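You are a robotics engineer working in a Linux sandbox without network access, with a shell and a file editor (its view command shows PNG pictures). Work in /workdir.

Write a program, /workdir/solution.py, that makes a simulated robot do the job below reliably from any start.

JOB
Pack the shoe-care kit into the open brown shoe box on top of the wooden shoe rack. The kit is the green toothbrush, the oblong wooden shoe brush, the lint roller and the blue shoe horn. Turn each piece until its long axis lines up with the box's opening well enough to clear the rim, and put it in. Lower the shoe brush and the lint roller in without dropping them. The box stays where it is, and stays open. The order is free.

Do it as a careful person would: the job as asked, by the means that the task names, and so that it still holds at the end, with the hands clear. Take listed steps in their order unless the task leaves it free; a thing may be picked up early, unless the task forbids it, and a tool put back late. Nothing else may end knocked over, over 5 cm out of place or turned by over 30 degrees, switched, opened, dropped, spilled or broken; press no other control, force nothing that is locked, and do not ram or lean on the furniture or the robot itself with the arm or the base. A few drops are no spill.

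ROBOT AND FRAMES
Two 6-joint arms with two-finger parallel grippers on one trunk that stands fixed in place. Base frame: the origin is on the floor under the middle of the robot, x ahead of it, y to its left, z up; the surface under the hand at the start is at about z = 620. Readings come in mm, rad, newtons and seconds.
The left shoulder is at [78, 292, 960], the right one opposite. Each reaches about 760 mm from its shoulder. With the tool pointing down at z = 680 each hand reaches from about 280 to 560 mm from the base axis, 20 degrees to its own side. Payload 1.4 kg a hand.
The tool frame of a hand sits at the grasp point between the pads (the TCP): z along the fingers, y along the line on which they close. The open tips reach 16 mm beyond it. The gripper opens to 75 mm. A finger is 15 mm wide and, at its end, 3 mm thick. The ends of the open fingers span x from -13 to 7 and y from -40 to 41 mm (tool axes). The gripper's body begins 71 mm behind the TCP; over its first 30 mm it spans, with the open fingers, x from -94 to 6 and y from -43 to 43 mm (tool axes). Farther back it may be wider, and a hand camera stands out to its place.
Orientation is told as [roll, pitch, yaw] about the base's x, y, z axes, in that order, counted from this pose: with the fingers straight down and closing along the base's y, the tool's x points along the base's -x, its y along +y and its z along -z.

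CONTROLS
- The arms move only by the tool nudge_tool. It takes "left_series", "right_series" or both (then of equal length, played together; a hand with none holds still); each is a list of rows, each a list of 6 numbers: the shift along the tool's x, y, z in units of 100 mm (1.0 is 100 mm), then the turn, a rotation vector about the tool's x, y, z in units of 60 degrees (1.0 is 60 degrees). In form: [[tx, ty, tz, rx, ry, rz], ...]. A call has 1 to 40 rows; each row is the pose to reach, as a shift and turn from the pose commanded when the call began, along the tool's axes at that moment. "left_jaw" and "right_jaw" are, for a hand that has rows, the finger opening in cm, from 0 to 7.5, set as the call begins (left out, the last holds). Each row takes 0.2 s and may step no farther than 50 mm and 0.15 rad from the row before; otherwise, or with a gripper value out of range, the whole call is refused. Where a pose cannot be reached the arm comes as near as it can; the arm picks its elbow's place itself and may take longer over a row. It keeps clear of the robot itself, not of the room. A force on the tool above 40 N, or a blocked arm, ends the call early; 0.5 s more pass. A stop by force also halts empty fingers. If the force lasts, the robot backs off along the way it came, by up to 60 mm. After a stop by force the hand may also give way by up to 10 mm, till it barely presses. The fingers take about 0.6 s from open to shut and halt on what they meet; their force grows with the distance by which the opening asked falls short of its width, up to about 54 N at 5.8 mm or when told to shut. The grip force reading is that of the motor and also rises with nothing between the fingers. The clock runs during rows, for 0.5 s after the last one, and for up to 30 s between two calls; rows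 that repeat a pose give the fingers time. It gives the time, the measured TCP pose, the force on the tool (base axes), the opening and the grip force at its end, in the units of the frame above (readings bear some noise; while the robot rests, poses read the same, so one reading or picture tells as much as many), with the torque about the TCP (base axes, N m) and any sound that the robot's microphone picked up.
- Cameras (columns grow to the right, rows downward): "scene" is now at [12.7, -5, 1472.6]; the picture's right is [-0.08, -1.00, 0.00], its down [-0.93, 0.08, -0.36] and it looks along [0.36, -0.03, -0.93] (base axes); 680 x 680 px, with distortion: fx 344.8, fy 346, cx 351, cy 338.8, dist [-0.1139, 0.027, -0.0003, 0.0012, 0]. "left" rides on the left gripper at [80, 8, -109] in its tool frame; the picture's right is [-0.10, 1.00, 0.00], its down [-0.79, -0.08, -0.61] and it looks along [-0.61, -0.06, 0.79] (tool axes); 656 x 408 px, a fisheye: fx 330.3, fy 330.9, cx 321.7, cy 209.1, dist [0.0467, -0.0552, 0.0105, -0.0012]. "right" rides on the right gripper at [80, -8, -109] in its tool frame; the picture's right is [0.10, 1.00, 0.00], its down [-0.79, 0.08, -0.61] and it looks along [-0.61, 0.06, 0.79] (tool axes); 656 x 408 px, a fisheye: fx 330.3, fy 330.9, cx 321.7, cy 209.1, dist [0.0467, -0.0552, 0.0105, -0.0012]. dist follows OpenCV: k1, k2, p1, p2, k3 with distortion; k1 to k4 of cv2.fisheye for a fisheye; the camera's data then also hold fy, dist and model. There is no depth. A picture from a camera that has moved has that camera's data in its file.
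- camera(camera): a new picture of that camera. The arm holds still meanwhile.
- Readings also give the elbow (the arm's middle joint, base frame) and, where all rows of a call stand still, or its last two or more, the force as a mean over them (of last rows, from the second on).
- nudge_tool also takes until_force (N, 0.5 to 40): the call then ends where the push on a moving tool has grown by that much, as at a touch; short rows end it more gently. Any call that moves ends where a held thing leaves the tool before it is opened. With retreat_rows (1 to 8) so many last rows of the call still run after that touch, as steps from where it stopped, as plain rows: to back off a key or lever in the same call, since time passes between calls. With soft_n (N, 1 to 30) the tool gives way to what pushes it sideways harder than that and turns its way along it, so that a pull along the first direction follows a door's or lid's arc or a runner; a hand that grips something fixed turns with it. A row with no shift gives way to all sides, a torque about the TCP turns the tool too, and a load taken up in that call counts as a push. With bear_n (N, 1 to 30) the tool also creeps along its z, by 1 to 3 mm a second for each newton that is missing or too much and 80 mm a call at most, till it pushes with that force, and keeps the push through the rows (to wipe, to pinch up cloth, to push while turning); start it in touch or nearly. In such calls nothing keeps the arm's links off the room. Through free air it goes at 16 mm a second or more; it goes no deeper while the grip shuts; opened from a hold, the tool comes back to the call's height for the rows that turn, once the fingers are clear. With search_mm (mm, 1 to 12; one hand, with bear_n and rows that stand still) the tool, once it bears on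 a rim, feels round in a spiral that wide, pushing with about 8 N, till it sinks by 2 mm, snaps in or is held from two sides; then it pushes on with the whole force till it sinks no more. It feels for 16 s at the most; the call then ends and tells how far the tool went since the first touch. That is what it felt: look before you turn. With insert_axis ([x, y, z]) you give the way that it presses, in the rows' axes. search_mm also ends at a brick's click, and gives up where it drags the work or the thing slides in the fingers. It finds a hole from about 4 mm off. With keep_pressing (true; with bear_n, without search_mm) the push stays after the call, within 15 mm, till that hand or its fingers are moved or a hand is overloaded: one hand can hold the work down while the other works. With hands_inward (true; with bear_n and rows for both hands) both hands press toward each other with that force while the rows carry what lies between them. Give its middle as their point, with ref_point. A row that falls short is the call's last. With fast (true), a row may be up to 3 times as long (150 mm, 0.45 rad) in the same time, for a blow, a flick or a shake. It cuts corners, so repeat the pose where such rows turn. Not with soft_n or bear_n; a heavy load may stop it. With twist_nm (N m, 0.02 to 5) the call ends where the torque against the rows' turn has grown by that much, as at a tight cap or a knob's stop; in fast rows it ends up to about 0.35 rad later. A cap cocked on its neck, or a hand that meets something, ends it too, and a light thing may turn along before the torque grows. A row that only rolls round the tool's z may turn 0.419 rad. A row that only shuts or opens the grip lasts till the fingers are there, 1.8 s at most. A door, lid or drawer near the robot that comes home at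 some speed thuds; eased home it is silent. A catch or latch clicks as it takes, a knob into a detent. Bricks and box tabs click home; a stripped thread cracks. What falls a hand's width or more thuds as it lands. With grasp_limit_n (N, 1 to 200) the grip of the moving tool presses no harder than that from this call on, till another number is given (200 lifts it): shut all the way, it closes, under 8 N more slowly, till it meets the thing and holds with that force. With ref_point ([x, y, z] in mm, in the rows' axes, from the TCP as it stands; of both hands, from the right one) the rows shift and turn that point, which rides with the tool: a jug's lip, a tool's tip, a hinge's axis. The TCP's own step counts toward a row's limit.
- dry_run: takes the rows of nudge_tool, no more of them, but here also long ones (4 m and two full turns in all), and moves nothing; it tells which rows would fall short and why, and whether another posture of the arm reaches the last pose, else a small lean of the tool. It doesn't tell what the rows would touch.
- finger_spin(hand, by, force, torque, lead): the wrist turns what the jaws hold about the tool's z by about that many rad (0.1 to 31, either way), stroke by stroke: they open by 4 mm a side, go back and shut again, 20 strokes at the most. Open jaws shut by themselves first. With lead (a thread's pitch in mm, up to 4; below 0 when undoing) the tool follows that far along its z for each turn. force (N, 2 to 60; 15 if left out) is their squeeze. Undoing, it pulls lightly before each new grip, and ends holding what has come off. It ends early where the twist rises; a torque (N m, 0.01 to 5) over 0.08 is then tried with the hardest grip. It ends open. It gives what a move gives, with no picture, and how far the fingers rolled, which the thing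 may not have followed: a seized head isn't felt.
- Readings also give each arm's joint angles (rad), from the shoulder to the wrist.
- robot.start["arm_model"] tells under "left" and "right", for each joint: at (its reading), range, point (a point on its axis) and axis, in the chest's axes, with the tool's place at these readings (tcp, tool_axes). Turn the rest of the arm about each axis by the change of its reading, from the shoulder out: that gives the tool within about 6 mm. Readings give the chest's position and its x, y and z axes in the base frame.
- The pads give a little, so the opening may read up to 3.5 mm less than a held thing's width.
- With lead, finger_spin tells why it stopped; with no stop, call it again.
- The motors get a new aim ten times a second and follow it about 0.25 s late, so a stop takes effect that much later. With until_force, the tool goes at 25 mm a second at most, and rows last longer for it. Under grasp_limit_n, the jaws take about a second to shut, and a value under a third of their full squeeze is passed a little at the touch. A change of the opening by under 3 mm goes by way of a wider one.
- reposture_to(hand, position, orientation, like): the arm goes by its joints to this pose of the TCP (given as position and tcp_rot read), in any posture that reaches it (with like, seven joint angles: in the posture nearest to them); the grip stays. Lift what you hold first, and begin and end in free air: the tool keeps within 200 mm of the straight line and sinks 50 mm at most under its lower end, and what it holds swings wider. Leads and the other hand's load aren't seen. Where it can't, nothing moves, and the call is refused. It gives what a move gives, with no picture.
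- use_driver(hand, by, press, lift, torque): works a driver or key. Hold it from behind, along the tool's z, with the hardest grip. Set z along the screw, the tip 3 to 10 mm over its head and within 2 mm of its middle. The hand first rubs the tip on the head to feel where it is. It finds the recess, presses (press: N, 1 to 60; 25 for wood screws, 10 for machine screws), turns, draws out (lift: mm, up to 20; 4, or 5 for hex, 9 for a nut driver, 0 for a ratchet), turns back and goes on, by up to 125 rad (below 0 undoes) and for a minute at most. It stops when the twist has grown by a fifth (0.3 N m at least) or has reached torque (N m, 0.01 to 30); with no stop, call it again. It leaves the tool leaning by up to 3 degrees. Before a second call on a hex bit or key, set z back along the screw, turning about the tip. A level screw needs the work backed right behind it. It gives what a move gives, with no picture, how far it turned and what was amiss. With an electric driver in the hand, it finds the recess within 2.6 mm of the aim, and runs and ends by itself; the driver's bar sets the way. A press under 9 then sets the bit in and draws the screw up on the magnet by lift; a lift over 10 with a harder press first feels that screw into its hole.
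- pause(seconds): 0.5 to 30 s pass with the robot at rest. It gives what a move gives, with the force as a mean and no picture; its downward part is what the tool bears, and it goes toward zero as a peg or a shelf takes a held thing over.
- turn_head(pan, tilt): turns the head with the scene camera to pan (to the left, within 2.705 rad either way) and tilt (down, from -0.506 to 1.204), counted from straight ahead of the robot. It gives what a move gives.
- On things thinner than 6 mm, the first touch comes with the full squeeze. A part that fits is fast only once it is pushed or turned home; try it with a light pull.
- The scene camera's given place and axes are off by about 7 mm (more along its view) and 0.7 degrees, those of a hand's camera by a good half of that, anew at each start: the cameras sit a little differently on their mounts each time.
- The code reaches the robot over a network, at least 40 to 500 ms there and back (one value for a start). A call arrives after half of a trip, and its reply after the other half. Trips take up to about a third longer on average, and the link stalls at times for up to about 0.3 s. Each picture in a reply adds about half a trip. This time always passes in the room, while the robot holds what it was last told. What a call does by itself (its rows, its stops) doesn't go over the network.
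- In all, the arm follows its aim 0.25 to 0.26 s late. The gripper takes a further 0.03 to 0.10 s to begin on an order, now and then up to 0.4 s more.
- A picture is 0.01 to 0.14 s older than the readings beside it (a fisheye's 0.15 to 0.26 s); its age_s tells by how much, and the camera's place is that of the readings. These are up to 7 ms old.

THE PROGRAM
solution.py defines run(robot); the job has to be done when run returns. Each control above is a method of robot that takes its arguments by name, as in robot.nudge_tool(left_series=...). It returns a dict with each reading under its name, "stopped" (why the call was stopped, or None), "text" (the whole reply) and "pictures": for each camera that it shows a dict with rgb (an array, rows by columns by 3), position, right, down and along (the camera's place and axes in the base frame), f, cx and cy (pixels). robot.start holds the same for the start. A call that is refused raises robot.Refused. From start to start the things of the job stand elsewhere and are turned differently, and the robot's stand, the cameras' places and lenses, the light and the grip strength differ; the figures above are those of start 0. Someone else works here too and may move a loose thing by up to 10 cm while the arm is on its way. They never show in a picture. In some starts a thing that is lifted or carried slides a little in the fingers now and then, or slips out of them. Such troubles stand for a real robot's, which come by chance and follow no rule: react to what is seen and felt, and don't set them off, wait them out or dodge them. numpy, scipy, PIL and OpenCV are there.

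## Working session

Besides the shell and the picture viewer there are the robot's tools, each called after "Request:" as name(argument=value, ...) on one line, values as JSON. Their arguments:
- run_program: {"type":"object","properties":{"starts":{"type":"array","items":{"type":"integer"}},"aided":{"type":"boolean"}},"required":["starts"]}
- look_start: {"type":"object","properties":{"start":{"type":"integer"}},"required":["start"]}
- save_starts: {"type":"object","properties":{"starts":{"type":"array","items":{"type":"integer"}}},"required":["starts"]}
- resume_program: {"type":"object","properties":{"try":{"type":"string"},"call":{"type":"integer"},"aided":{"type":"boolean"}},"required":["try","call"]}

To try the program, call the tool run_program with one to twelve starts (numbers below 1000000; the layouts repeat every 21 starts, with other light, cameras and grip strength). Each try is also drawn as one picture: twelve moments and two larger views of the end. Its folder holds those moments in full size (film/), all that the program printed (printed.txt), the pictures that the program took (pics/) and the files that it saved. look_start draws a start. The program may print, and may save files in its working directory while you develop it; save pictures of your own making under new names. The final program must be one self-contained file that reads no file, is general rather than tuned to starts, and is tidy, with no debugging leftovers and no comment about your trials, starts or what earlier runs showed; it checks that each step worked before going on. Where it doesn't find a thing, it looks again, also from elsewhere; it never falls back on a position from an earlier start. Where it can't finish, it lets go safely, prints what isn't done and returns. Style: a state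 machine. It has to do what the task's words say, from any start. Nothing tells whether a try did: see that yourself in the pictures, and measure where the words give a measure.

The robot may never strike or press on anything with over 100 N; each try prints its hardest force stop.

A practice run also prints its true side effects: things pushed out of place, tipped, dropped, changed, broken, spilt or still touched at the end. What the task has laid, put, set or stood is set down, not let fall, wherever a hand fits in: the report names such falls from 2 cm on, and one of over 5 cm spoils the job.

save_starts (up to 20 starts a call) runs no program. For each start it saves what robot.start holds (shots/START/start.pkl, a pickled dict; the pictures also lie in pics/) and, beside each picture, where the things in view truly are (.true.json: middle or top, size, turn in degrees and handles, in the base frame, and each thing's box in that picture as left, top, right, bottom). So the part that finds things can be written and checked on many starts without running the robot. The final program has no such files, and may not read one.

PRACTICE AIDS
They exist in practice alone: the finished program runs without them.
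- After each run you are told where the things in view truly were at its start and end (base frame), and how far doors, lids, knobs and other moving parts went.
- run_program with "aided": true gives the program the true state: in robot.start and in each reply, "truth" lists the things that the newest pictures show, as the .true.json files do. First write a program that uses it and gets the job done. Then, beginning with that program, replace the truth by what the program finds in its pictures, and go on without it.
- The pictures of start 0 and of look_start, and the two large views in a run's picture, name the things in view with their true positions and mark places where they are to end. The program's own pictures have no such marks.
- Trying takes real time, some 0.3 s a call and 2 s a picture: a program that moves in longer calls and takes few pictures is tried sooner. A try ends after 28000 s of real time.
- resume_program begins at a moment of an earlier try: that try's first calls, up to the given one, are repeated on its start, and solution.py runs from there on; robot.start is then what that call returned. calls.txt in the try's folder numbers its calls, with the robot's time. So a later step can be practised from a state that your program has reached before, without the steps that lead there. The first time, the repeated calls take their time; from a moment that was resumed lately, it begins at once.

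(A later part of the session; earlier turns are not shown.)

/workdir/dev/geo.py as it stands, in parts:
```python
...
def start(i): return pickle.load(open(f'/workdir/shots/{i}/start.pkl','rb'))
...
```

View /tmp/a.png

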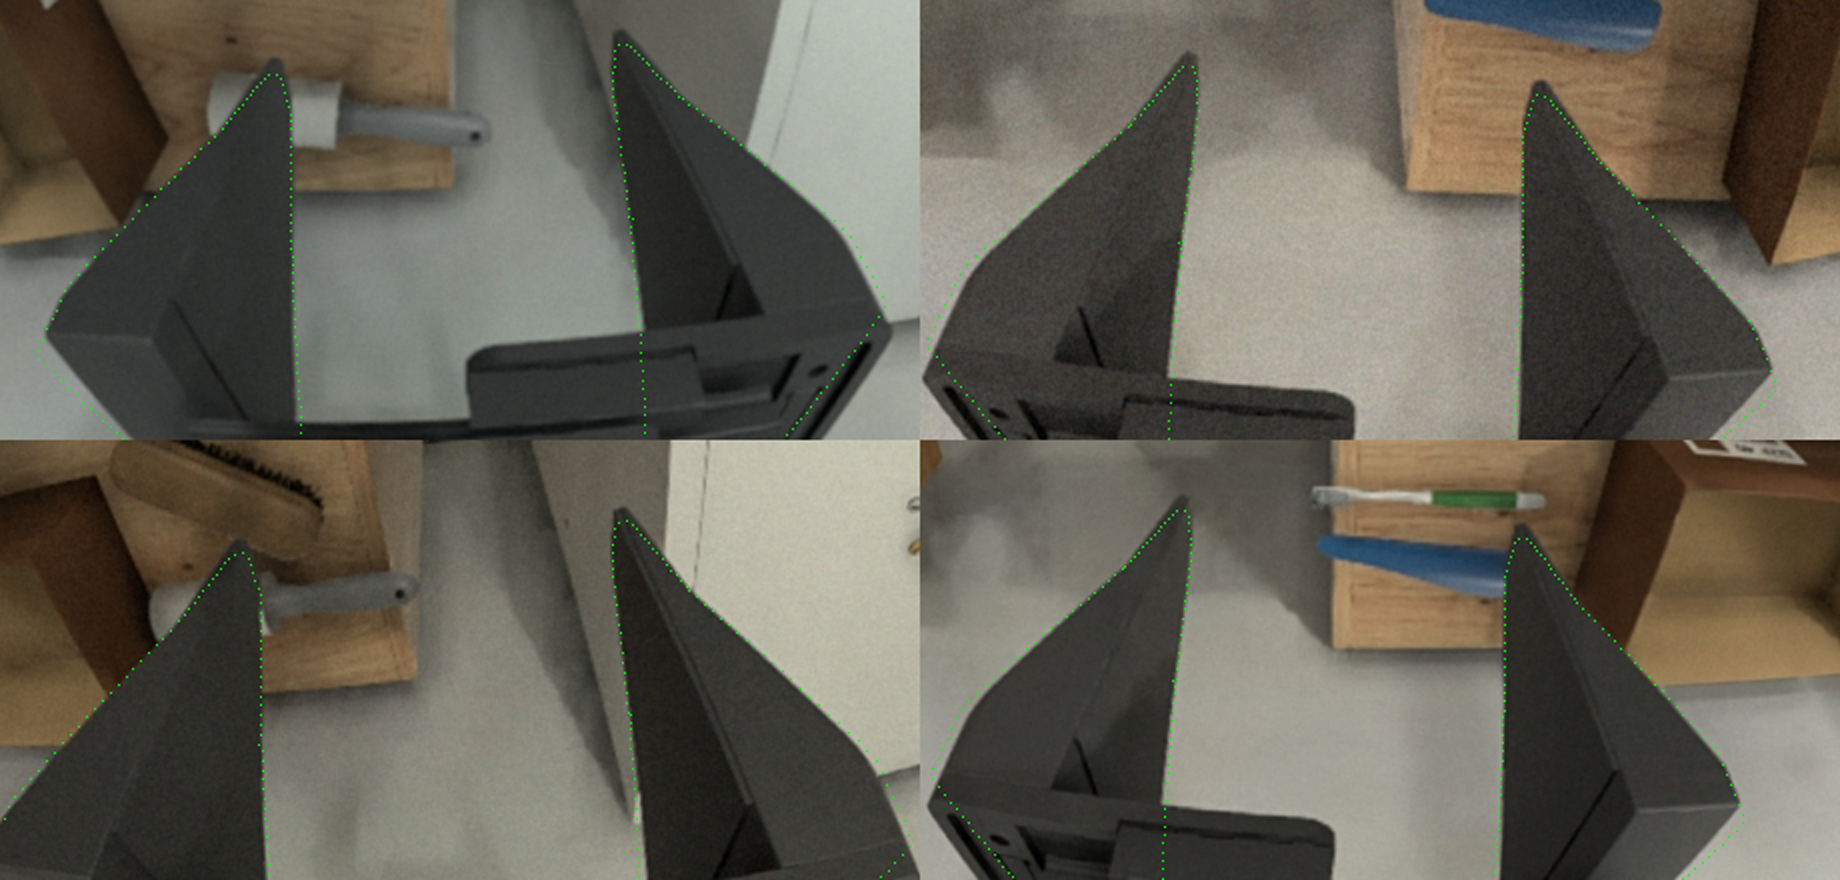

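```bash
cd /workdir; ls; ls dev runs; wc -l dev/*.py; cat dev/p1.py
```

```text
dev
pics
runs
shots
solution.py
start0
dev:
edge.py
explib.py
fits.pkl
geo.py
kin.py
p1.py
t1.py
t2.py
t3.py
t4.py
t5.py
t6.py
util.py

runs:
003_start0
004_start0
004_start16
004_start2
004_start4
005_start2
006_start2
007_start2
008_start1
008_start10
008_start11
008_start12
008_start3
008_start5
008_start6
008_start7
008_start8
008_start9
   84 dev/edge.py
   30 dev/explib.py
   35 dev/geo.py
   34 dev/kin.py
  486 dev/p1.py
   19 dev/t1.py
   36 dev/t2.py
   23 dev/t3.py
   19 dev/t4.py
   35 dev/t5.py
   13 dev/t6.py
   26 dev/util.py
  840 total
"""Pack the shoe-care kit into the open shoe box on the shoe rack.

Outline models of the rack, the box and the four pieces are fitted to the pictures. The same fits
calibrate each hand, whose true pose differs from its readings. Grips, places in the box and the
ways between them are planned against a model of the hand, and a state machine carries them out.

Lengths are in mm and angles in rad. A pose is a 4 x 4 matrix; a twist is a shift and a rotation
vector, both along the base axes.
"""
import itertools
from dataclasses import dataclass, field

import cv2
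import numpy as np
from scipy.spatial.transform import Rotation

DEG = np.pi / 180
TOP = 620.0                                 # height of the rack's top
RACK_HALF = np.array([161.0, 375.0])
BOX_HALF = np.array([154.5, 94.5])
BOX_HEIGHT = 116.5
CARD = 2.5                                  # thickness of the box's walls and floor
RIM = TOP + BOX_HEIGHT
UP = np.array([0.0, 0.0, 1.0])
FINGERS_DOWN = np.diag([-1.0, 1.0, -1.0, 1.0])


# ---------------------------------------------------------------------------------------- poses

def pose_of(position=(0, 0, 0), turn=(0, 0, 0)):
    """The pose, or stack of poses, with this position and rotation vector."""
    position, turn = np.broadcast_arrays(np.array(position, float), np.array(turn, float))
    pose = np.tile(np.eye(4), position.shape[:-1] + (1, 1))
    rotations = Rotation.from_rotvec(turn.reshape(-1, 3).copy()).as_matrix()
    pose[..., :3, :3] = rotations.reshape(position.shape + (3,))
    pose[..., :3, 3] = position
    return pose


def shifted(pose, shift):
    pose = pose.copy()
    pose[..., :3, 3] += shift
    return pose


def twisted(pose, twist, pivot=None):
    """The pose turned about the pivot (its own origin if there is none), then shifted."""
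    pivot = pose[:3, 3] if pivot is None else pivot
    return pose_of(pivot + twist[:3], twist[3:]) @ shifted(pose, -pivot)


def twist_between(start, end):
    turn = Rotation.from_matrix(end[:3, :3] @ start[:3, :3].T).as_rotvec()
    return np.r_[end[:3, 3] - start[:3, 3], turn]


def carry(pose, points):
    """Points given in the frame of a pose, or of each of a stack of poses, in the outer frame."""
    return points @ np.swapaxes(pose[..., :3, :3], -1, -2) + pose[..., None, :3, 3]


def local(pose, points):
    return (points - pose[:3, 3]) @ pose[:3, :3]


def heading(pose):
    return np.arctan2(pose[..., 1, 0], pose[..., 0, 0])


def unit(vectors):
    return vectors / (np.linalg.norm(vectors, axis=-1, keepdims=True) + 1e-12)


def ramp(values, zero_at, one_at):
    return np.clip((values - zero_at) / (one_at - zero_at), 0, 1)


def play(shift, turn, axes=np.eye(3)):
    """Twists that span a pose's uncertainty: these shifts along, and turns about, the given axes."""
    twists = np.kron(np.eye(2), axes) * np.r_[shift, turn]
    return twists[:, np.r_[shift, turn] > 0]


def flat_play(shift, turn):
    return play([shift, shift, 0], [0, 0, turn])


# --------------------------------------------------------------------------------------- shapes

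@dataclass(eq=False)
class Shape:
    """A thing as a list of convex parts, each a colour cue with its corner points."""
    name: str
    parts: list
    spacing: float = 4.0                    # between the samples on its outline

    def __post_init__(self):
        self.points = np.vstack([corners for _, corners in self.parts])

    def lying(self, pose, surface=TOP):
        """The pose raised or lowered until the thing rests on the surface."""
        lowest = carry(pose, self.points)[..., 2].min(axis=-1)
        return shifted(pose, np.multiply.outer(surface - lowest, UP))


def slab(half, *heights):
    return np.array([[x * half[0], y * half[1], z] for z in heights for x in (-1, 1) for y in (-1, 1)])


def tube(*stations):
    """Elliptic rings along x, each given as x, half width, bottom and top."""
    angles = np.arange(16) * np.pi / 8
    return np.array([[x, half * np.cos(a), (low + high + (high - low) * np.sin(a)) / 2]
                     for x, half, low, high in stations for a in angles])


def rod(*stations):
    """Round rings along x, each given as x and radius."""
    return tube(*[(x, radius, -radius, radius) for x, radius in stations])


def trough(*stations):
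    """Hollow sections along x, each given as x, half width, bottom and the height of the edges."""
    return np.array([[x, half * s, low + (high - low) * s * s]
                     for x, half, low, high in stations for s in (-1, -0.6, 0, 0.6, 1)])


def oblong(*levels):
    """Level outlines of the shoe brush, each given as its height and its inset from the full size."""
    angles = np.linspace(-np.pi / 2, np.pi / 2, 9)
    return np.array([[end * (55.5 + (27 - inset) * np.cos(a)), (25 - inset) * np.sin(a), z]
                     for z, inset in levels for end in (-1, 1) for a in angles])


def fingers(opening):
    """The two fingers in the tool frame, as the hand's camera sees them."""
    def section(side, z, back, front, thickness):
        return [[back, side * opening / 2, z], [front, side * opening / 2, z],
                [back, side * (opening / 2 + 0.6 * thickness), z],
                [front, side * (opening / 2 + thickness), z]]
    sections = [(16, -8, 4, 3), (-10, -27, 7, 7), (-48, -58, 7, 24), (-62, -70, 7, 24)]
    return Shape("fingers", [("steel", np.array(sum((section(side, *s) for s in part), [])))
                             for side in (-1, 1) for part in (sections[:2], sections[1:])], 2.0)


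RACK = Shape("rack", [("wood", slab(RACK_HALF, 0))], 8.0)
BOX = Shape("shoe box", [("card", slab(BOX_HALF, BOX_HEIGHT)), ("brown", slab(BOX_HALF, 0, BOX_HEIGHT))], 7.0)
BRUSH = Shape("shoe brush", [
    ("wood", oblong((-1, 1), (2, 0), (13, 0), (18, 2.5), (21, 7))),
    ("black", oblong((-21, 2), (-1, 3)))])
ROLLER = Shape("lint roller", [
    ("white", rod((10, 25.5), (108, 25.5))),
    ("grey", rod((-108, 3), (-104, 8.5), (-95, 12), (-75, 13.5), (-50, 12.5), (-25, 10.5))),
    ("grey", rod((-25, 10.5), (-5, 12.5))),
    ("grey", rod((-5, 12.5), (9, 21)))])
HORN = Shape("shoe horn", [
    ("blue", trough((-95, 13, -8, -3), (-90, 19.5, -8, 2), (-80, 23.5, -8, 7), (-60, 24.5, -8, 8),
                    (-30, 22.5, -8, 5), (0, 19, -8, 1), (40, 14.3, -8, -2))),
    ("blue", trough((40, 14.3, -8, -2), (78, 11.5, -8, -4), (90, 7.5, -8, -5), (95, 2, -8, -6)))])
TOOTHBRUSH = Shape("toothbrush", [
    ("green", tube((-70, 6.8, -8.5, 1), (-35, 7.4, -8.5, 2), (0, 5.5, -8, 0.5))),
    ("pale", tube((-95, 2.5, -6, -2), (-90, 5.5, -8, 0), (-70, 6.8, -8.5, 1))),
    ("pale", tube((0, 5.5, -8, 0.5), (52, 3.3, -7, -1))),
    ("pale", tube((52, 3.3, -7, -1), (68, 6, -8, 7), (90, 6, -8, 7), (95, 3, -7, -1)))], 3.0)


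# --------------------------------------------------------------------------------------- vision

def camera_pose(picture):
    pose = pose_of(picture["position"])
    axes = np.array([picture["right"], picture["down"], picture["along"]], float).T
    pose[:3, :3] = Rotation.from_matrix(axes).as_matrix()
    return pose


def sample(image, pixels):
    """The image's values at these pixels, zero outside it."""
    flat = pixels.reshape(-1, 2).astype(np.float32)
    grid = np.vstack([flat, np.zeros((1024 - len(flat) % 1024, 2), np.float32)]).reshape(-1, 1024, 2)
    values = cv2.remap(image, grid[..., 0], grid[..., 1], cv2.INTER_LINEAR)
    return values.reshape((-1,) + image.shape[2:])[:len(flat)].reshape(pixels.shape[:-1] + image.shape[2:])


class View:
    """A picture with the pose of its camera and with what is known to hide things in it."""

    def __init__(self, picture, pose):
        self.picture, self.pose = picture, pose
        self.box = None
        logs = np.log(cv2.GaussianBlur(picture["rgb"].astype(np.float32), (0, 0), 0.8) + 4)
        red, green, blue = np.moveaxis(logs, 2, 0)
        self.tones = np.dstack([logs.mean(axis=2), red - blue, green - (red + blue) / 2])
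        self.contrast = self.tones * np.float32([1, 1.3, 2])
        self.free = np.zeros(red.shape, np.float32)
        self.free[3:-3, 3:-3] = 1
        if picture["model"] == "fisheye":
            rows, columns = np.indices(red.shape)
            self.free[np.hypot(columns - picture["cx"], rows - picture["cy"]) > 1.04 * picture["f"]] = 0
        self.cues = {}

    def pixels(self, points):
        x, y, z = np.moveaxis(local(self.pose, points), -1, 0)
        k, radius = self.picture["dist"], np.hypot(x, y) + 1e-9
        angle = np.minimum(np.arctan2(radius, z), 1.2)
        if self.picture["model"] == "fisheye":
            scale = angle * np.polyval([k[3], k[2], k[1], k[0], 1], angle ** 2) / radius
            x, y = x * scale, y * scale
        else:
            x, y = x * np.tan(angle) / radius, y * np.tan(angle) / radius
            square = x * x + y * y
            scale = np.polyval([k[4], k[1], k[0], 1], square)
            x, y = (x * scale + 2 * k[2] * x * y + k[3] * (square + 2 * x * x),
                    y * scale + 2 * k[3] * x * y + k[2] * (square + 2 * y * y))
        return np.stack([self.picture["cx"] + self.picture["f"] * x,
                         self.picture["cy"] + self.picture["fy"] * y], axis=-1)

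    def shows(self, points):
        """Which points are in the picture and hidden neither by the hand nor by a wall of the box."""
        shown = sample(self.free, self.pixels(points)) > 0.9
        if self.box is not None:
            start = local(self.box, points)
            ray = local(self.box, self.pose[:3, 3]) - start
            for axis, side in itertools.product((0, 1), (-1, 1)):
                share = (side * BOX_HALF[axis] - start[..., axis]) / (ray[..., axis] + 1e-9)
                hit = start + share[..., None] * ray
                shown &= ~((share * np.linalg.norm(ray, axis=-1) > 5) & (share < 1)
                           & (np.abs(hit[..., 1 - axis]) < BOX_HALF[1 - axis] + 3)
                           & (hit[..., 2] < BOX_HEIGHT + 3))
        return shown

    def wood_tone(self, rack):
        """The colour of the rack's top in this picture, or None if too little of it shows."""
        grid = np.mgrid[-150:151:5, -365:366:5, 0:1].reshape(3, -1).T
        points = carry(rack, grid)
        if self.box is not None:
            points = points[(np.abs(local(self.box, points)[:, :2]) > BOX_HALF + 15).any(axis=1)]
        tones = sample(self.tones, self.pixels(points[self.shows(points)]))
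        if len(tones) < 600:
            return None
        return np.median(tones[tones[:, 1] > np.percentile(tones[:, 1], 70) - 0.15], axis=0)

    def set_cues(self, wood):
        """Rate each pixel from 0 to 1 for each colour, judged against the tone of the rack's wood."""
        light, warm, green = np.moveaxis(self.tones - np.float32(wood), 2, 0)
        plain = ramp(warm, -0.16, -0.28) * ramp(warm, -0.75, -0.6) * ramp(green, 0.14, 0.07)
        brown = ramp(warm, -0.3, -0.17)
        self.cues = {
            "blue": ramp(warm, -0.55, -0.8),
            "green": ramp(green, 0.08, 0.18) * ramp(warm, 0.05, -0.1),
            "white": plain * ramp(light, -0.4, 0.1),
            "pale": ramp(warm, -0.1, -0.25) * ramp(warm, -0.75, -0.6) * ramp(light, -0.8, -0.4),
            "grey": plain * ramp(light, -1.2, -0.8) * ramp(light, 0.6, 0.4),
            "black": ramp(light, -0.4, -0.9),
            "steel": ramp(light, 0.2, -0.2),
            "wood": brown * ramp(light, -1.1, -0.7),
            "card": brown * (0.6 + 0.4 * ramp(green, 0.0, 0.05)),
            "brown": brown,
        }


def hull_samples(eye, corners, spacing):
    """Evenly spread points round a convex part's silhouette, with its directions there."""
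    spots = (corners[:, :2] - eye[:2]) / np.maximum(eye[2] - corners[:, 2:], 2)
    order = cv2.convexHull(spots.astype(np.float32), returnPoints=False).ravel()
    ring = corners[np.r_[order, order[0]]]
    sides = np.diff(ring, axis=0)
    way = np.r_[0, np.cumsum(np.linalg.norm(sides, axis=1))]
    marks = np.arange(spacing / 2, way[-1], spacing)
    side = np.searchsorted(way, marks) - 1
    directions = unit(sides[side])
    return ring[side] + directions * (marks - way[side])[:, None], directions, spots[order]


@dataclass
class Outline:
    """The visible samples of a thing's outline: place, pixel, outward normal and colour inside."""
    points: np.ndarray
    pixels: np.ndarray
    normals: np.ndarray
    cues: np.ndarray
    shown: float                            # share of the whole outline that is visible


def outline(view, shape, pose):
    eye = view.pose[:3, 3]
    parts = [(cue, carry(pose, corners)) for cue, corners in shape.parts]
    parts.sort(key=lambda part: np.linalg.norm(part[1].mean(axis=0) - eye))
    hulls = [hull_samples(eye, corners, shape.spacing) for _, corners in parts]
    points, directions = (np.vstack([hull[i] for hull in hulls]) for i in (0, 1))
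    owner = np.repeat(np.arange(len(parts)), [len(hull[0]) for hull in hulls])
    cues = np.array([cue for cue, _ in parts] + [""])

    def flat(at):
        return (at[:, :2] - eye[:2]) / np.maximum(eye[2] - at[:, 2:], 2)

    def nearest_part(spots):
        found = np.full(len(spots), len(parts))
        for number in reversed(range(len(parts))):
            ring = hulls[number][2]
            sides, rays = np.roll(ring, -1, axis=0) - ring, spots[:, None] - ring
            found[(sides[:, 0] * rays[..., 1] >= sides[:, 1] * rays[..., 0]).all(axis=1)] = number
        return found

    spots = flat(points)
    outward = unit(flat(points + 0.1 * directions) - spots) @ [[0, -1], [1, 0]]
    outward *= 0.7 / np.maximum(eye[2] - points[:, 2:], 2)
    edge = (nearest_part(spots - outward) == owner) & (cues[nearest_part(spots + outward)] != cues[owner])
    keep = edge & view.shows(points)
    points, directions = points[keep], directions[keep]
    pixels = view.pixels(points)
    normals = unit(view.pixels(points + 0.1 * directions) - pixels) @ [[0, 1], [-1, 0]]
    return Outline(points, pixels, normals, cues[owner[keep]], keep.sum() / max(edge.sum(), 1))


def edge_profiles(view, line, reach):
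    """How much each spot along each sample's normal looks like that outline, from 0 to 1."""
    steps = np.arange(-np.ceil(reach) - 1.5, np.ceil(reach) + 1.6, 0.5)
    across = line.pixels[:, None] + steps[:, None] * line.normals[:, None]
    along = line.normals[:, None] @ [[0, -1], [1, 0]]
    tones = sum(sample(view.contrast, across + k * along) for k in (-2, 0, 2)) / 3
    jump = np.linalg.norm(tones[:, 6:] - tones[:, :-6], axis=-1) ** 1.5
    inside = np.zeros_like(jump)
    for cue in set(line.cues):
        mine = line.cues == cue
        inside[mine] = sample(view.cues[cue], across[mine, :-6] - 0.5 * line.normals[mine, None])
    clear = sample(view.free, across[:, 3:-3])
    return steps[3:-3], jump / (jump + 0.045) * (0.1 + 0.9 * inside) * clear


def support(view, shape, pose):
    """How well the picture bears out the thing at this pose, from 0 to 1, and how much of it shows."""
    line = outline(view, shape, pose)
    if len(line.points) == 0:
        return 0.0, 0.0
    best = edge_profiles(view, line, 1)[1].max(axis=1)
    main = best[line.cues == shape.parts[0][0]]
    return min(best.sum() / (len(best) + 3), 1.3 * main.sum() / (len(main) + 2)), line.shown


def pixel_rates(view, line, pivot):
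    """How far each sample moves along its normal for each unit of a twist about the pivot."""
    rates = np.stack([((view.pixels(line.points + step) - line.pixels) * line.normals).sum(axis=1) / 0.01
                      for step in 0.01 * np.eye(3)], axis=1)
    return np.hstack([rates, np.cross(line.points - pivot, rates)])


def best_offset(steps, profiles, rates):
    """The parameters, drawn ever closer from their prior, that lay the outlines best on edges."""
    draws = np.random.default_rng(0)
    rows = np.arange(len(profiles))[:, None]
    centre, spread = np.zeros(rates.shape[1]), 1.2 * np.eye(rates.shape[1])
    for blur in (0.08, 0.05, 0.03, 0.02, 0.01):
        soft = cv2.GaussianBlur(profiles, (0, 1), max(1.0, blur * len(steps) / 2))
        trials = centre + draws.standard_normal((1500, len(centre))) @ spread.T
        columns = np.clip(2 * (rates @ trials.T - steps[0]), 0, len(steps) - 1).round().astype(int)
        merit = soft[rows, columns].mean(axis=0) - 0.003 * (trials ** 2).sum(axis=1)
        best = trials[np.argsort(-merit)[:30]]
        centre = best[:10].mean(axis=0)
        spread = np.linalg.cholesky(1.3 * np.cov(best.T) + 1e-4 * np.eye(len(centre)))
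    return centre


def fit(view, bodies, sway=np.zeros((6, 0)), pivot=np.zeros(3), wide=False):
    """Fit outlines to a picture, moving each (shape, pose, play) and, by its sway, the camera.

    The view's pose is updated. Returns the fitted poses, and the camera's parameters (in units of
    its sway) with their covariance. A wide fit first searches the whole range of the play.
    """
    camera = view.pose
    ends = np.cumsum([sway.shape[1]] + [twists.shape[1] for _, _, twists in bodies])
    spans = [slice(a, b) for a, b in zip(ends, ends[1:])]
    state, certainty = np.zeros(ends[-1]), np.eye(ends[-1])

    def current_poses():
        view.pose = twisted(camera, sway @ state[:ends[0]], pivot)
        return [twisted(pose, twists @ state[span]) for (_, pose, twists), span in zip(bodies, spans)]

    distance = np.linalg.norm(bodies[0][1][:3, 3] - camera[:3, 3])
    zoom = min(view.picture["f"] / distance, 1.6)
    for millimetres in ([None] if wide else []) + [9, 6, 4, 2.5, 2, 2]:
        lines, blocks = [], []
        for (shape, _, twists), span, pose in zip(bodies, spans, current_poses()):
            lines.append(outline(view, shape, pose))
            block = np.zeros((len(lines[-1].points), len(state)))
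            block[:, :ends[0]] = -pixel_rates(view, lines[-1], pivot) @ sway
            block[:, span] = pixel_rates(view, lines[-1], pose[:3, 3]) @ twists
            blocks.append(block)
        rates = np.vstack(blocks)
        if len(rates) < 8:
            break
        if millimetres is None:
            reach = np.clip(2.5 * np.linalg.norm(rates, axis=1).mean(), 6, 70)
        else:
            reach = max(2.0, millimetres * zoom)
        found = [edge_profiles(view, line, reach) for line in lines if len(line.points)]
        steps, profiles = found[0][0], np.vstack([profile for _, profile in found])
        if millimetres is None:
            state = best_offset(steps, profiles, rates)
            continue
        picks = (profiles * np.exp(-0.25 * (steps / reach) ** 2)).argmax(axis=1)
        gaps, strength = steps[picks], profiles[np.arange(len(picks)), picks]
        change = np.zeros(len(state))
        for _ in range(4):
            weights = strength ** 2 / (1 + ((gaps - rates @ change) / (0.35 * reach)) ** 2) / 3
            certainty = rates.T @ (weights[:, None] * rates) + np.eye(len(state))
            change = np.linalg.solve(certainty, rates.T @ (weights * gaps) - state)
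        state = state + change
    return current_poses(), state[:ends[0]], np.linalg.inv(certainty)[:ends[0], :ends[0]]


def likely_poses(view, shape, lie, surface, region, count, headings=None):
    """Poses of the thing in this lie, its middle in the region (frame and half size), best first."""
    frame, half = region
    lie = shape.lying(lie, surface) if shape not in (RACK, BOX) else shifted(lie, surface * UP)
    cell = 6.0 if shape in (RACK, BOX) else 3.0
    margin = int(np.linalg.norm(shape.points[:, :2], axis=1).max() / cell) + 6
    xs, ys = (cell * np.arange(-int(h / cell) - margin, int(h / cell) + margin + 1) for h in half)
    ground = carry(frame, np.stack(np.meshgrid(xs, ys, [0.0], indexing="ij"), axis=-1)[:, :, 0])
    smooth = cv2.GaussianBlur(view.contrast, (0, 0), 1.0)
    slope = np.sqrt(sum((cv2.Sobel(smooth, -1, dx, 1 - dx) ** 2).sum(axis=2) for dx in (0, 1)))
    layers = []
    for cue in dict.fromkeys(cue for cue, _ in shape.parts):
        parts = [carry(lie, corners) for colour, corners in shape.parts if colour == cue]
        ground[..., 2] = np.vstack(parts)[:, 2].mean()
        pixels, shown = view.pixels(ground), view.shows(ground)
        edges = None if layers else sample(slope / (slope + 0.3), pixels) * shown
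        layers.append((parts, sample(view.cues[cue], pixels) * shown, edges))

    headings = np.arange(0, 360, 7.5) * DEG if headings is None else headings
    merits = []
    for angle in headings:
        merit, turn = 0, pose_of(turn=angle * UP)
        for number, (parts, colour, edges) in enumerate(layers):
            body = np.zeros((2 * margin + 1,) * 2, np.uint8)
            for corners in parts:
                cells = (carry(turn, corners)[:, 1::-1] / cell + margin) * 8
                cv2.fillConvexPoly(body, cv2.convexHull(cells.round().astype(np.int32)), 1, shift=3)
            core, skin, halo = (cv2.erode(body, np.ones((3, 3))), cv2.dilate(body, np.ones((3, 3))),
                                cv2.dilate(body, np.ones((9, 9))))
            inside, around, border = (np.float32(m / m.sum()) for m in (body, halo - skin, skin - core))
            merit += cv2.filter2D(colour, -1, inside - 0.7 * around) * (0.5 if number else 1.0)
            if edges is not None:
                merit += cv2.filter2D(edges, -1, 2 * border - inside - 0.5 * around)
        merits.append(merit[margin:-margin, margin:-margin])
    merits = np.array(merits)

    poses = []
    for _ in range(count):
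        k, i, j = np.unravel_index(merits.argmax(), merits.shape)
        poses.append(frame @ pose_of([xs[i + margin], ys[j + margin], -frame[2, 3]], headings[k] * UP) @ lie)
        alike = np.cos(headings - headings[k]) > np.cos(20 * DEG)
        merits[alike, max(i - 5, 0):i + 6, max(j - 5, 0):j + 6] = -np.inf
    return poses


def best_fit(view, shape, guesses, twists, wide=False):
    """Of the fits begun at these guesses, the best borne out: its support and its pose."""
    best = (0.0, guesses[0])
    for guess in guesses:
        (pose,), _, _ = fit(view, [(shape, guess, twists)], wide=wide)
        score, shown = support(view, shape, pose)
        best = max(best, (score * (0.5 + 0.5 * ramp(shown, 0.1, 0.5)), pose), key=lambda entry: entry[0])
    return best


def hand_view(picture, mount, opening):
    """A hand camera's picture, placed as if the tool stood at the origin, with the hand masked out."""
    view = View(picture, FINGERS_DOWN @ mount)
    rail = slab([60, 70], -60, -100) - [53, 0, 0]
    hand = np.zeros(view.free.shape, np.uint8)
    for corners in [corners for _, corners in fingers(opening).parts] + [rail]:
        points = hull_samples(view.pose[:3, 3], carry(FINGERS_DOWN, corners), 3.0)[0]
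        cv2.fillPoly(hand, [view.pixels(points).round().astype(np.int32)], 1)
    view.free[cv2.dilate(hand, np.ones((11, 11))) > 0] = 0
    return view


def fit_mount(picture, mount, opening):
    """The camera's true place on the hand, from where the fingers show, and the support for it."""
    view = View(picture, FINGERS_DOWN @ mount)
    view.free[int(picture["cy"] + 0.25 * picture["f"]):] = 0
    shape = fingers(opening)
    middles = view.pixels(carry(FINGERS_DOWN, np.array([[0, s * (opening / 2 + 4), -40] for s in (-1, 1)])))
    view.set_cues(sample(view.tones, middles).mean(axis=0) + [0.5, 0, 0])
    fit(view, [(shape, FINGERS_DOWN, np.zeros((6, 0)))], play([4, 4, 4], [0, 0, 0]), wide=True)
    return FINGERS_DOWN @ view.pose, support(view, shape, FINGERS_DOWN)[0]
```

```bash
cd /workdir/dev; cat util.py explib.py kin.py t6.py; cat ../solution.py | head -80
```

```text
import pickle,glob,numpy as np,cv2
np.set_printoptions(suppress=True,linewidth=170,precision=2)
def draw(S,view,items,gain=None):
    im=view.picture['rgb']; im=np.clip(im*(gain or 105/im.mean()),0,255).astype(np.uint8).copy()
    im[view.free<.5]=im[view.free<.5]//2+np.uint8([40,0,40])
    for sh,pose in items:
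        for u in S.outline(view,sh,pose).pixels: im[int(round(u[1])),int(round(u[0]))]=(0,255,0)
    return im
def sheet(ims,cols,path='/tmp/a.png',scale=1):
    h=max(i.shape[0] for i in ims);w=max(i.shape[1] for i in ims);rows=-(-len(ims)//cols); o=np.zeros((rows*h,cols*w,3),np.uint8)
    for k,i in enumerate(ims): o[k//cols*h:k//cols*h+i.shape[0],k%cols*w:k%cols*w+i.shape[1]]=i
    if scale!=1: o=cv2.resize(o,None,fx=scale,fy=scale,interpolation=cv2.INTER_AREA if scale<1 else cv2.INTER_CUBIC)
    cv2.imwrite(path,o[...,::-1])
def read_pose(S,r,h):
    p=S.pose_of(r[h+'_position']); p[:3,:3]=S.Rotation.from_euler('xyz',r[h+'_tcp_rot']).as_matrix(); return p@S.FINGERS_DOWN
def true_pose(S,t):
    c=list(t['centre'])
    if t['name']=='shoe box': c[2]=620
    return S.pose_of(c,[0,0,np.radians(t['yaw']+(90 if t['name']=='shoe horn' else 0))])
def pics(path):
    log=pickle.load(open(path,'rb')); out=[]
    for tag,r in log:
        if tag=='cam':
            (h,p),=r['pictures'].items(); out.append((h,p,last))
        elif isinstance(r,dict) and 'left_position' in r: last=r
    return log[0][1],out
import numpy as np, pickle, os, time
from scipy.spatial.transform import Rotation as Rot
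R0=np.diag([-1.,1.,-1.])
def E(*a): return Rot.from_euler('xyz',a).as_matrix()@R0
def pose(r,h): return np.array(r[h+'_position'],float), E(*r[h+'_tcp_rot'])
class X:
    def __init__(s,robot):
        s.robot=robot; s.r=robot.start; s.log=[('start',robot.start)]
        s.cmd={h:pose(s.r,h) for h in('left','right')}
        s.T={t['name']:t for t in robot.start.get('truth',[])}
    def keep(s,tag,r):
        s.log.append((tag,r))
        if 'left_position' in r: s.r=r
        s.T.update({t['name']:t for t in r.get('truth',[])})
        return r
    def go(s,h,p,Rb,jaw=None,step=35,hold=1,quiet=False,**kw):
        p0,Ra=s.cmd[h]
        d=Ra.T@(np.array(p)-p0); w=Rot.from_matrix(Ra.T@Rb).as_rotvec()
        n=int(max(1,np.ceil(np.linalg.norm(d)/step),np.ceil(np.linalg.norm(w)/.12)))
        rows=[list(d*k/n/100)+list(w*k/n/(np.pi/3)) for k in range(1,n+1)]
        rows+=[rows[-1]]*hold
        a={h+'_series':rows}
        if jaw is not None: a[h+'_jaw']=jaw
        r=s.keep('go',s.robot.nudge_tool(**a,**kw))
        s.cmd[h]=(np.array(p,float),Rb)
        pm,Rm=pose(r,h)
        if not quiet or r['stopped']: print('go',h,np.round(p),'err',(pm-p).round(1),np.degrees(Rot.from_matrix(Rm@Rb.T).as_rotvec()).round(1),'F',r[h+'_wrist_force'],'w',r[h+'_width'],r[h+'_finger_force'],r['stopped'],r['t'])
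        return r
    def cam(s,c): return s.keep('cam',s.robot.camera(camera=c))
    def save(s): pickle.dump(s.log,open('log.pkl','wb'))
import numpy as np
from scipy.spatial.transform import Rotation as Rot
R0=np.diag([-1.,1.,-1.])
def rotv(w):
    a=np.linalg.norm(w)
    if a<1e-12: return np.eye(3)
    k=np.asarray(w)/a; K=np.array([[0,-k[2],k[1]],[k[2],0,-k[0]],[-k[1],k[0],0]])
    return np.eye(3)+np.sin(a)*K+(1-np.cos(a))*K@K
def rpy(r,p,y): return Rot.from_euler('xyz',[r,p,y]).as_matrix()@R0
def pose(r,h): return np.array(r[h+'_position'],float), rpy(*r[h+'_tcp_rot'])
J=[0,1,3,4,5,6]
class Kin:
    def __init__(s,start,h):
        m=start['arm_model'][h]; o=np.array(start['chest position'])
        s.at=np.array(m['at'])[J]; s.rng=np.array(m['range'])[J]; s.pt=np.array(m['point'])[J]+o
        s.ax=np.array(m['axis'])[J]; s.ax/=np.linalg.norm(s.ax,axis=1,keepdims=True)
        s.tcp=np.array(m['tcp'])+o; s.R=Rot.from_matrix(np.array(m['tool_axes']).T).as_matrix()
    def fk(s,q,full=False):
        R=np.eye(3);t=np.zeros(3);A=[];P=[]
        for i in range(6):
            A.append(R@s.ax[i]);P.append(R@s.pt[i]+t)
            Ri=rotv(s.ax[i]*(q[i]-s.at[i])); t=t+R@(s.pt[i]-Ri@s.pt[i]); R=R@Ri
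        p=R@s.tcp+t
        return (p,R@s.R,np.array(A),np.array(P)) if full else (p,R@s.R)
    def ik(s,p,R,q):
        q=np.array(q,float)
        for it in range(60):
            a,Ra,A,P=s.fk(q,True)
            e=np.r_[p-a,200*Rot.from_matrix(R@Ra.T).as_rotvec()]
            if np.linalg.norm(e)<.2: break
            Jm=np.r_[np.cross(A,a-P).T,200*A.T]
            dq=np.linalg.solve(Jm.T@Jm+100*np.eye(6),Jm.T@e)
            q=np.clip(q+dq*min(1,.4/np.abs(dq).max()),s.rng[:,0],s.rng[:,1])
        return q,np.linalg.norm(e)
import p1 as S; from util import *
ims=[];res=[];offs={'left':[],'right':[]}
for f in sorted(glob.glob('../runs/008_*/log.pkl')):
    st,P=pics(f)
    for h in('left','right'):
        m0=np.linalg.inv(read_pose(S,st,h))@S.camera_pose(st['pictures'][h]); o=[]
        for k,(hh,p,r) in enumerate([x for x in P if x[0]==h]):
            m,sc=S.fit_mount(p,m0,r[h+'_width']); o.append(np.r_[m[:3,3]-m0[:3,3],sc])
            if k==0:
                v=S.View(p,S.FINGERS_DOWN@m); ims.append(draw(S,v,[(S.fingers(75),S.FINGERS_DOWN)])[140:360,100:560]); 
        print(f[12:-8],h,*np.round(o,1)); offs[h].append(o[0])
for h in offs: print(h,np.mean(offs[h],0),np.std(offs[h],0))
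sheet(ims[:4],2,scale=2)
import numpy as np, pickle, os, time
from scipy.spatial.transform import Rotation as Rot
R0=np.diag([-1.,1.,-1.])
def E(*a): return Rot.from_euler('xyz',a).as_matrix()@R0
def pose(r,h): return np.array(r[h+'_position'],float), E(*r[h+'_tcp_rot'])
class X:
    def __init__(s,robot):
        s.robot=robot; s.r=robot.start; s.log=[('start',robot.start)]
        s.cmd={h:pose(s.r,h) for h in('left','right')}
        s.T={t['name']:t for t in robot.start.get('truth',[])}
    def keep(s,tag,r):
        s.log.append((tag,r))
        if 'left_position' in r: s.r=r
        s.T.update({t['name']:t for t in r.get('truth',[])})
        return r
    def go(s,h,p,Rb,jaw=None,step=35,hold=1,quiet=False,**kw):
        p0,Ra=s.cmd[h]
        d=Ra.T@(np.array(p)-p0); w=Rot.from_matrix(Ra.T@Rb).as_rotvec()
        n=int(max(1,np.ceil(np.linalg.norm(d)/step),np.ceil(np.linalg.norm(w)/.12)))
        rows=[list(d*k/n/100)+list(w*k/n/(np.pi/3)) for k in range(1,n+1)]
        rows+=[rows[-1]]*hold
        a={h+'_series':rows}
        if jaw is not None: a[h+'_jaw']=jaw
        r=s.keep('go',s.robot.nudge_tool(**a,**kw))
        s.cmd[h]=(np.array(p,float),Rb)
        pm,Rm=pose(r,h)
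        if not quiet or r['stopped']: print('go',h,np.round(p),'err',(pm-p).round(1),np.degrees(Rot.from_matrix(Rm@Rb.T).as_rotvec()).round(1),'F',r[h+'_wrist_force'],'w',r[h+'_width'],r[h+'_finger_force'],r['stopped'],r['t'])
        return r
    def cam(s,c): return s.keep('cam',s.robot.camera(camera=c))
    def save(s): pickle.dump(s.log,open('log.pkl','wb'))
def run(robot):
    x=X(robot); g=lambda *a,**k: x.go(*a,quiet=True,**k)
    g('left',[280,410,960],E(0,0,0)); g('right',[280,-410,960],E(0,0,0))
    x.keep('head',robot.turn_head(pan=0,tilt=1.1)); x.cam('scene'); x.cam('left'); x.cam('right')
    for h,s,names in(('left',1,('shoe brush','lint roller')),('right',-1,('shoe horn','toothbrush'))):
        g(h,[310,s*230,950],E(0,0,0)); x.cam(h)
        for n in names:
            t=x.T[n]; a=(t['yaw']+(90 if n=='shoe horn' else 0)+90+s*15)%180-90-s*15
            g(h,[min(t['centre'][0],420),t['centre'][1],830],E(0,0,np.radians(a))); x.cam(h)
        g(h,[280,s*410,960],E(0,0,0))
    x.save()
```

```bash
cd /workdir/dev; python t6.py | tail -4; ls ../runs/008_start3 ../runs/008_start3/pics; python -c "
import pickle
st=pickle.load(open('../shots/0/start.pkl','rb'))
print(st.keys()); print(st['arm_model']['left'])
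"; cat ../shots/0/pics/*scene.true.json | head -80
```

```text
start9 left [ 5.3  0.3 -2.4  0.8] [ 5.5  0.2 -2.8  0.8] [ 5.3  0.3 -2.1  0.8] [ 5.8  0.4 -3.5  0.8]
start9 right [ 9.4 -0.   0.7  0.9] [ 9.4 -0.1  0.6  0.8] [ 9.5 -0.1  0.2  0.9] [ 9.9 -0.1 -0.5  0.9]
left [0.16 1.01 5.1  0.81] [3.58 1.99 4.99 0.03]
right [ 0.61 -0.85  2.58  0.82] [3.86 2.24 2.86 0.02]
../runs/008_start3:
calls.txt
film
film.png
log.pkl
pics
printed.txt
solution.py

../runs/008_start3/pics:
000_left.json
000_left.png
000_right.json
000_right.png
000_scene.json
000_scene.png
005_scene.json
005_scene.png
006_left.json
006_left.png
007_right.json
007_right.png
009_left.json
009_left.png
012_left.json
012_left.png
015_left.json
015_left.png
019_right.json
019_right.png
021_right.json
021_right.png
024_right.json
024_right.png
dict_keys(['stopped', 'text', 't', 'left_position', 'left_tcp_rot', 'left_wrist_force', 'left_torque', 'left_width', 'left_finger_force', 'left_joint angles', 'left_elbow', 'right_position', 'right_tcp_rot', 'right_wrist_force', 'right_torque', 'right_width', 'right_finger_force', 'right_joint angles', 'right_elbow', 'chest position', 'chest axes', 'head pan, tilt', 'pictures', 'arm_model'])
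{'at': [0.39794, 0.41312, 0.0, 1.53222, 1.20201, 1.57882, 0.39724], 'range': [[-2.58309, 3.01942], [-1.53589, 2.05949], [0.0, 0.0], [0.03491, 3.05433], [-1.53589, 1.53589], [0.03491, 3.10669], [-2.05949, 2.05949]], 'point': [[60.0, 300.0, -40.9], [78.4, 292.2, 0.0], [78.4, 292.2, 0.0], [176.2, 251.2, 241.8], [406.6, 154.3, 208.0], [442.6, 139.2, 133.7], [406.1, 154.8, 98.7]], 'axis': [[0.0, 0.0, -1.0], [0.3875, 0.9219, 0.0], [0.0, 0.0, 0.0], [0.3875, 0.9219, 0.0], [0.3875, 0.9219, 0.0], [0.9219, -0.3875, -0.0059], [0.0023, -0.0097, 1.0]], 'slides': [False, False, False, False, False, False, False], 'tcp': [361.8, 156.1, -32.2], 'tool_axes': [[-1.0, 0.0007, 0.0023], [0.0007, 1.0, 0.0097], [-0.0023, 0.0097, -1.0]]}
{"time_s": 0.0, "things": [{"name": "shoe brush", "centre": [343.0, 274.0, 641.0], "size": [165.0, 50.0, 42.0], "yaw": -89.0, "tilt": 0, "foot_top_z": [620.0, 661.0], "box": [196, 336, 263, 362]}, {"name": "shoe box", "centre": [421.0, -67.0, 678.0], "size": [311.0, 191.0, 116.0], "yaw": 178.0, "tilt": 0, "foot_top_z": [620.0, 736.0], "box": [317, 242, 403, 372]}, {"name": "lint roller", "centre": [461.0, 230.0, 646.0], "size": [217.0, 51.0, 51.0], "yaw": 60.0, "tilt": 0, "foot_top_z": [620.0, 671.0], "handles": [[433.0, 181.0, 646.0]], "box": [217, 283, 283, 327]}, {"name": "shoe horn", "centre": [487.0, -281.0, 628.0], "size": [49.0, 190.0, 16.0], "yaw": -176.0, "tilt": 0, "foot_top_z": [620.0, 636.0], "box": [396, 282, 460, 299]}, {"name": "toothbrush", "centre": [325.0, -344.0, 628.0], "size": [190.0, 15.0, 17.0], "yaw": 107.0, "tilt": 0, "foot_top_z": [620.0, 637.0], "handles": [[336.0, -380.0, 624.0]], "box": [430, 326, 492, 354]}]}
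```

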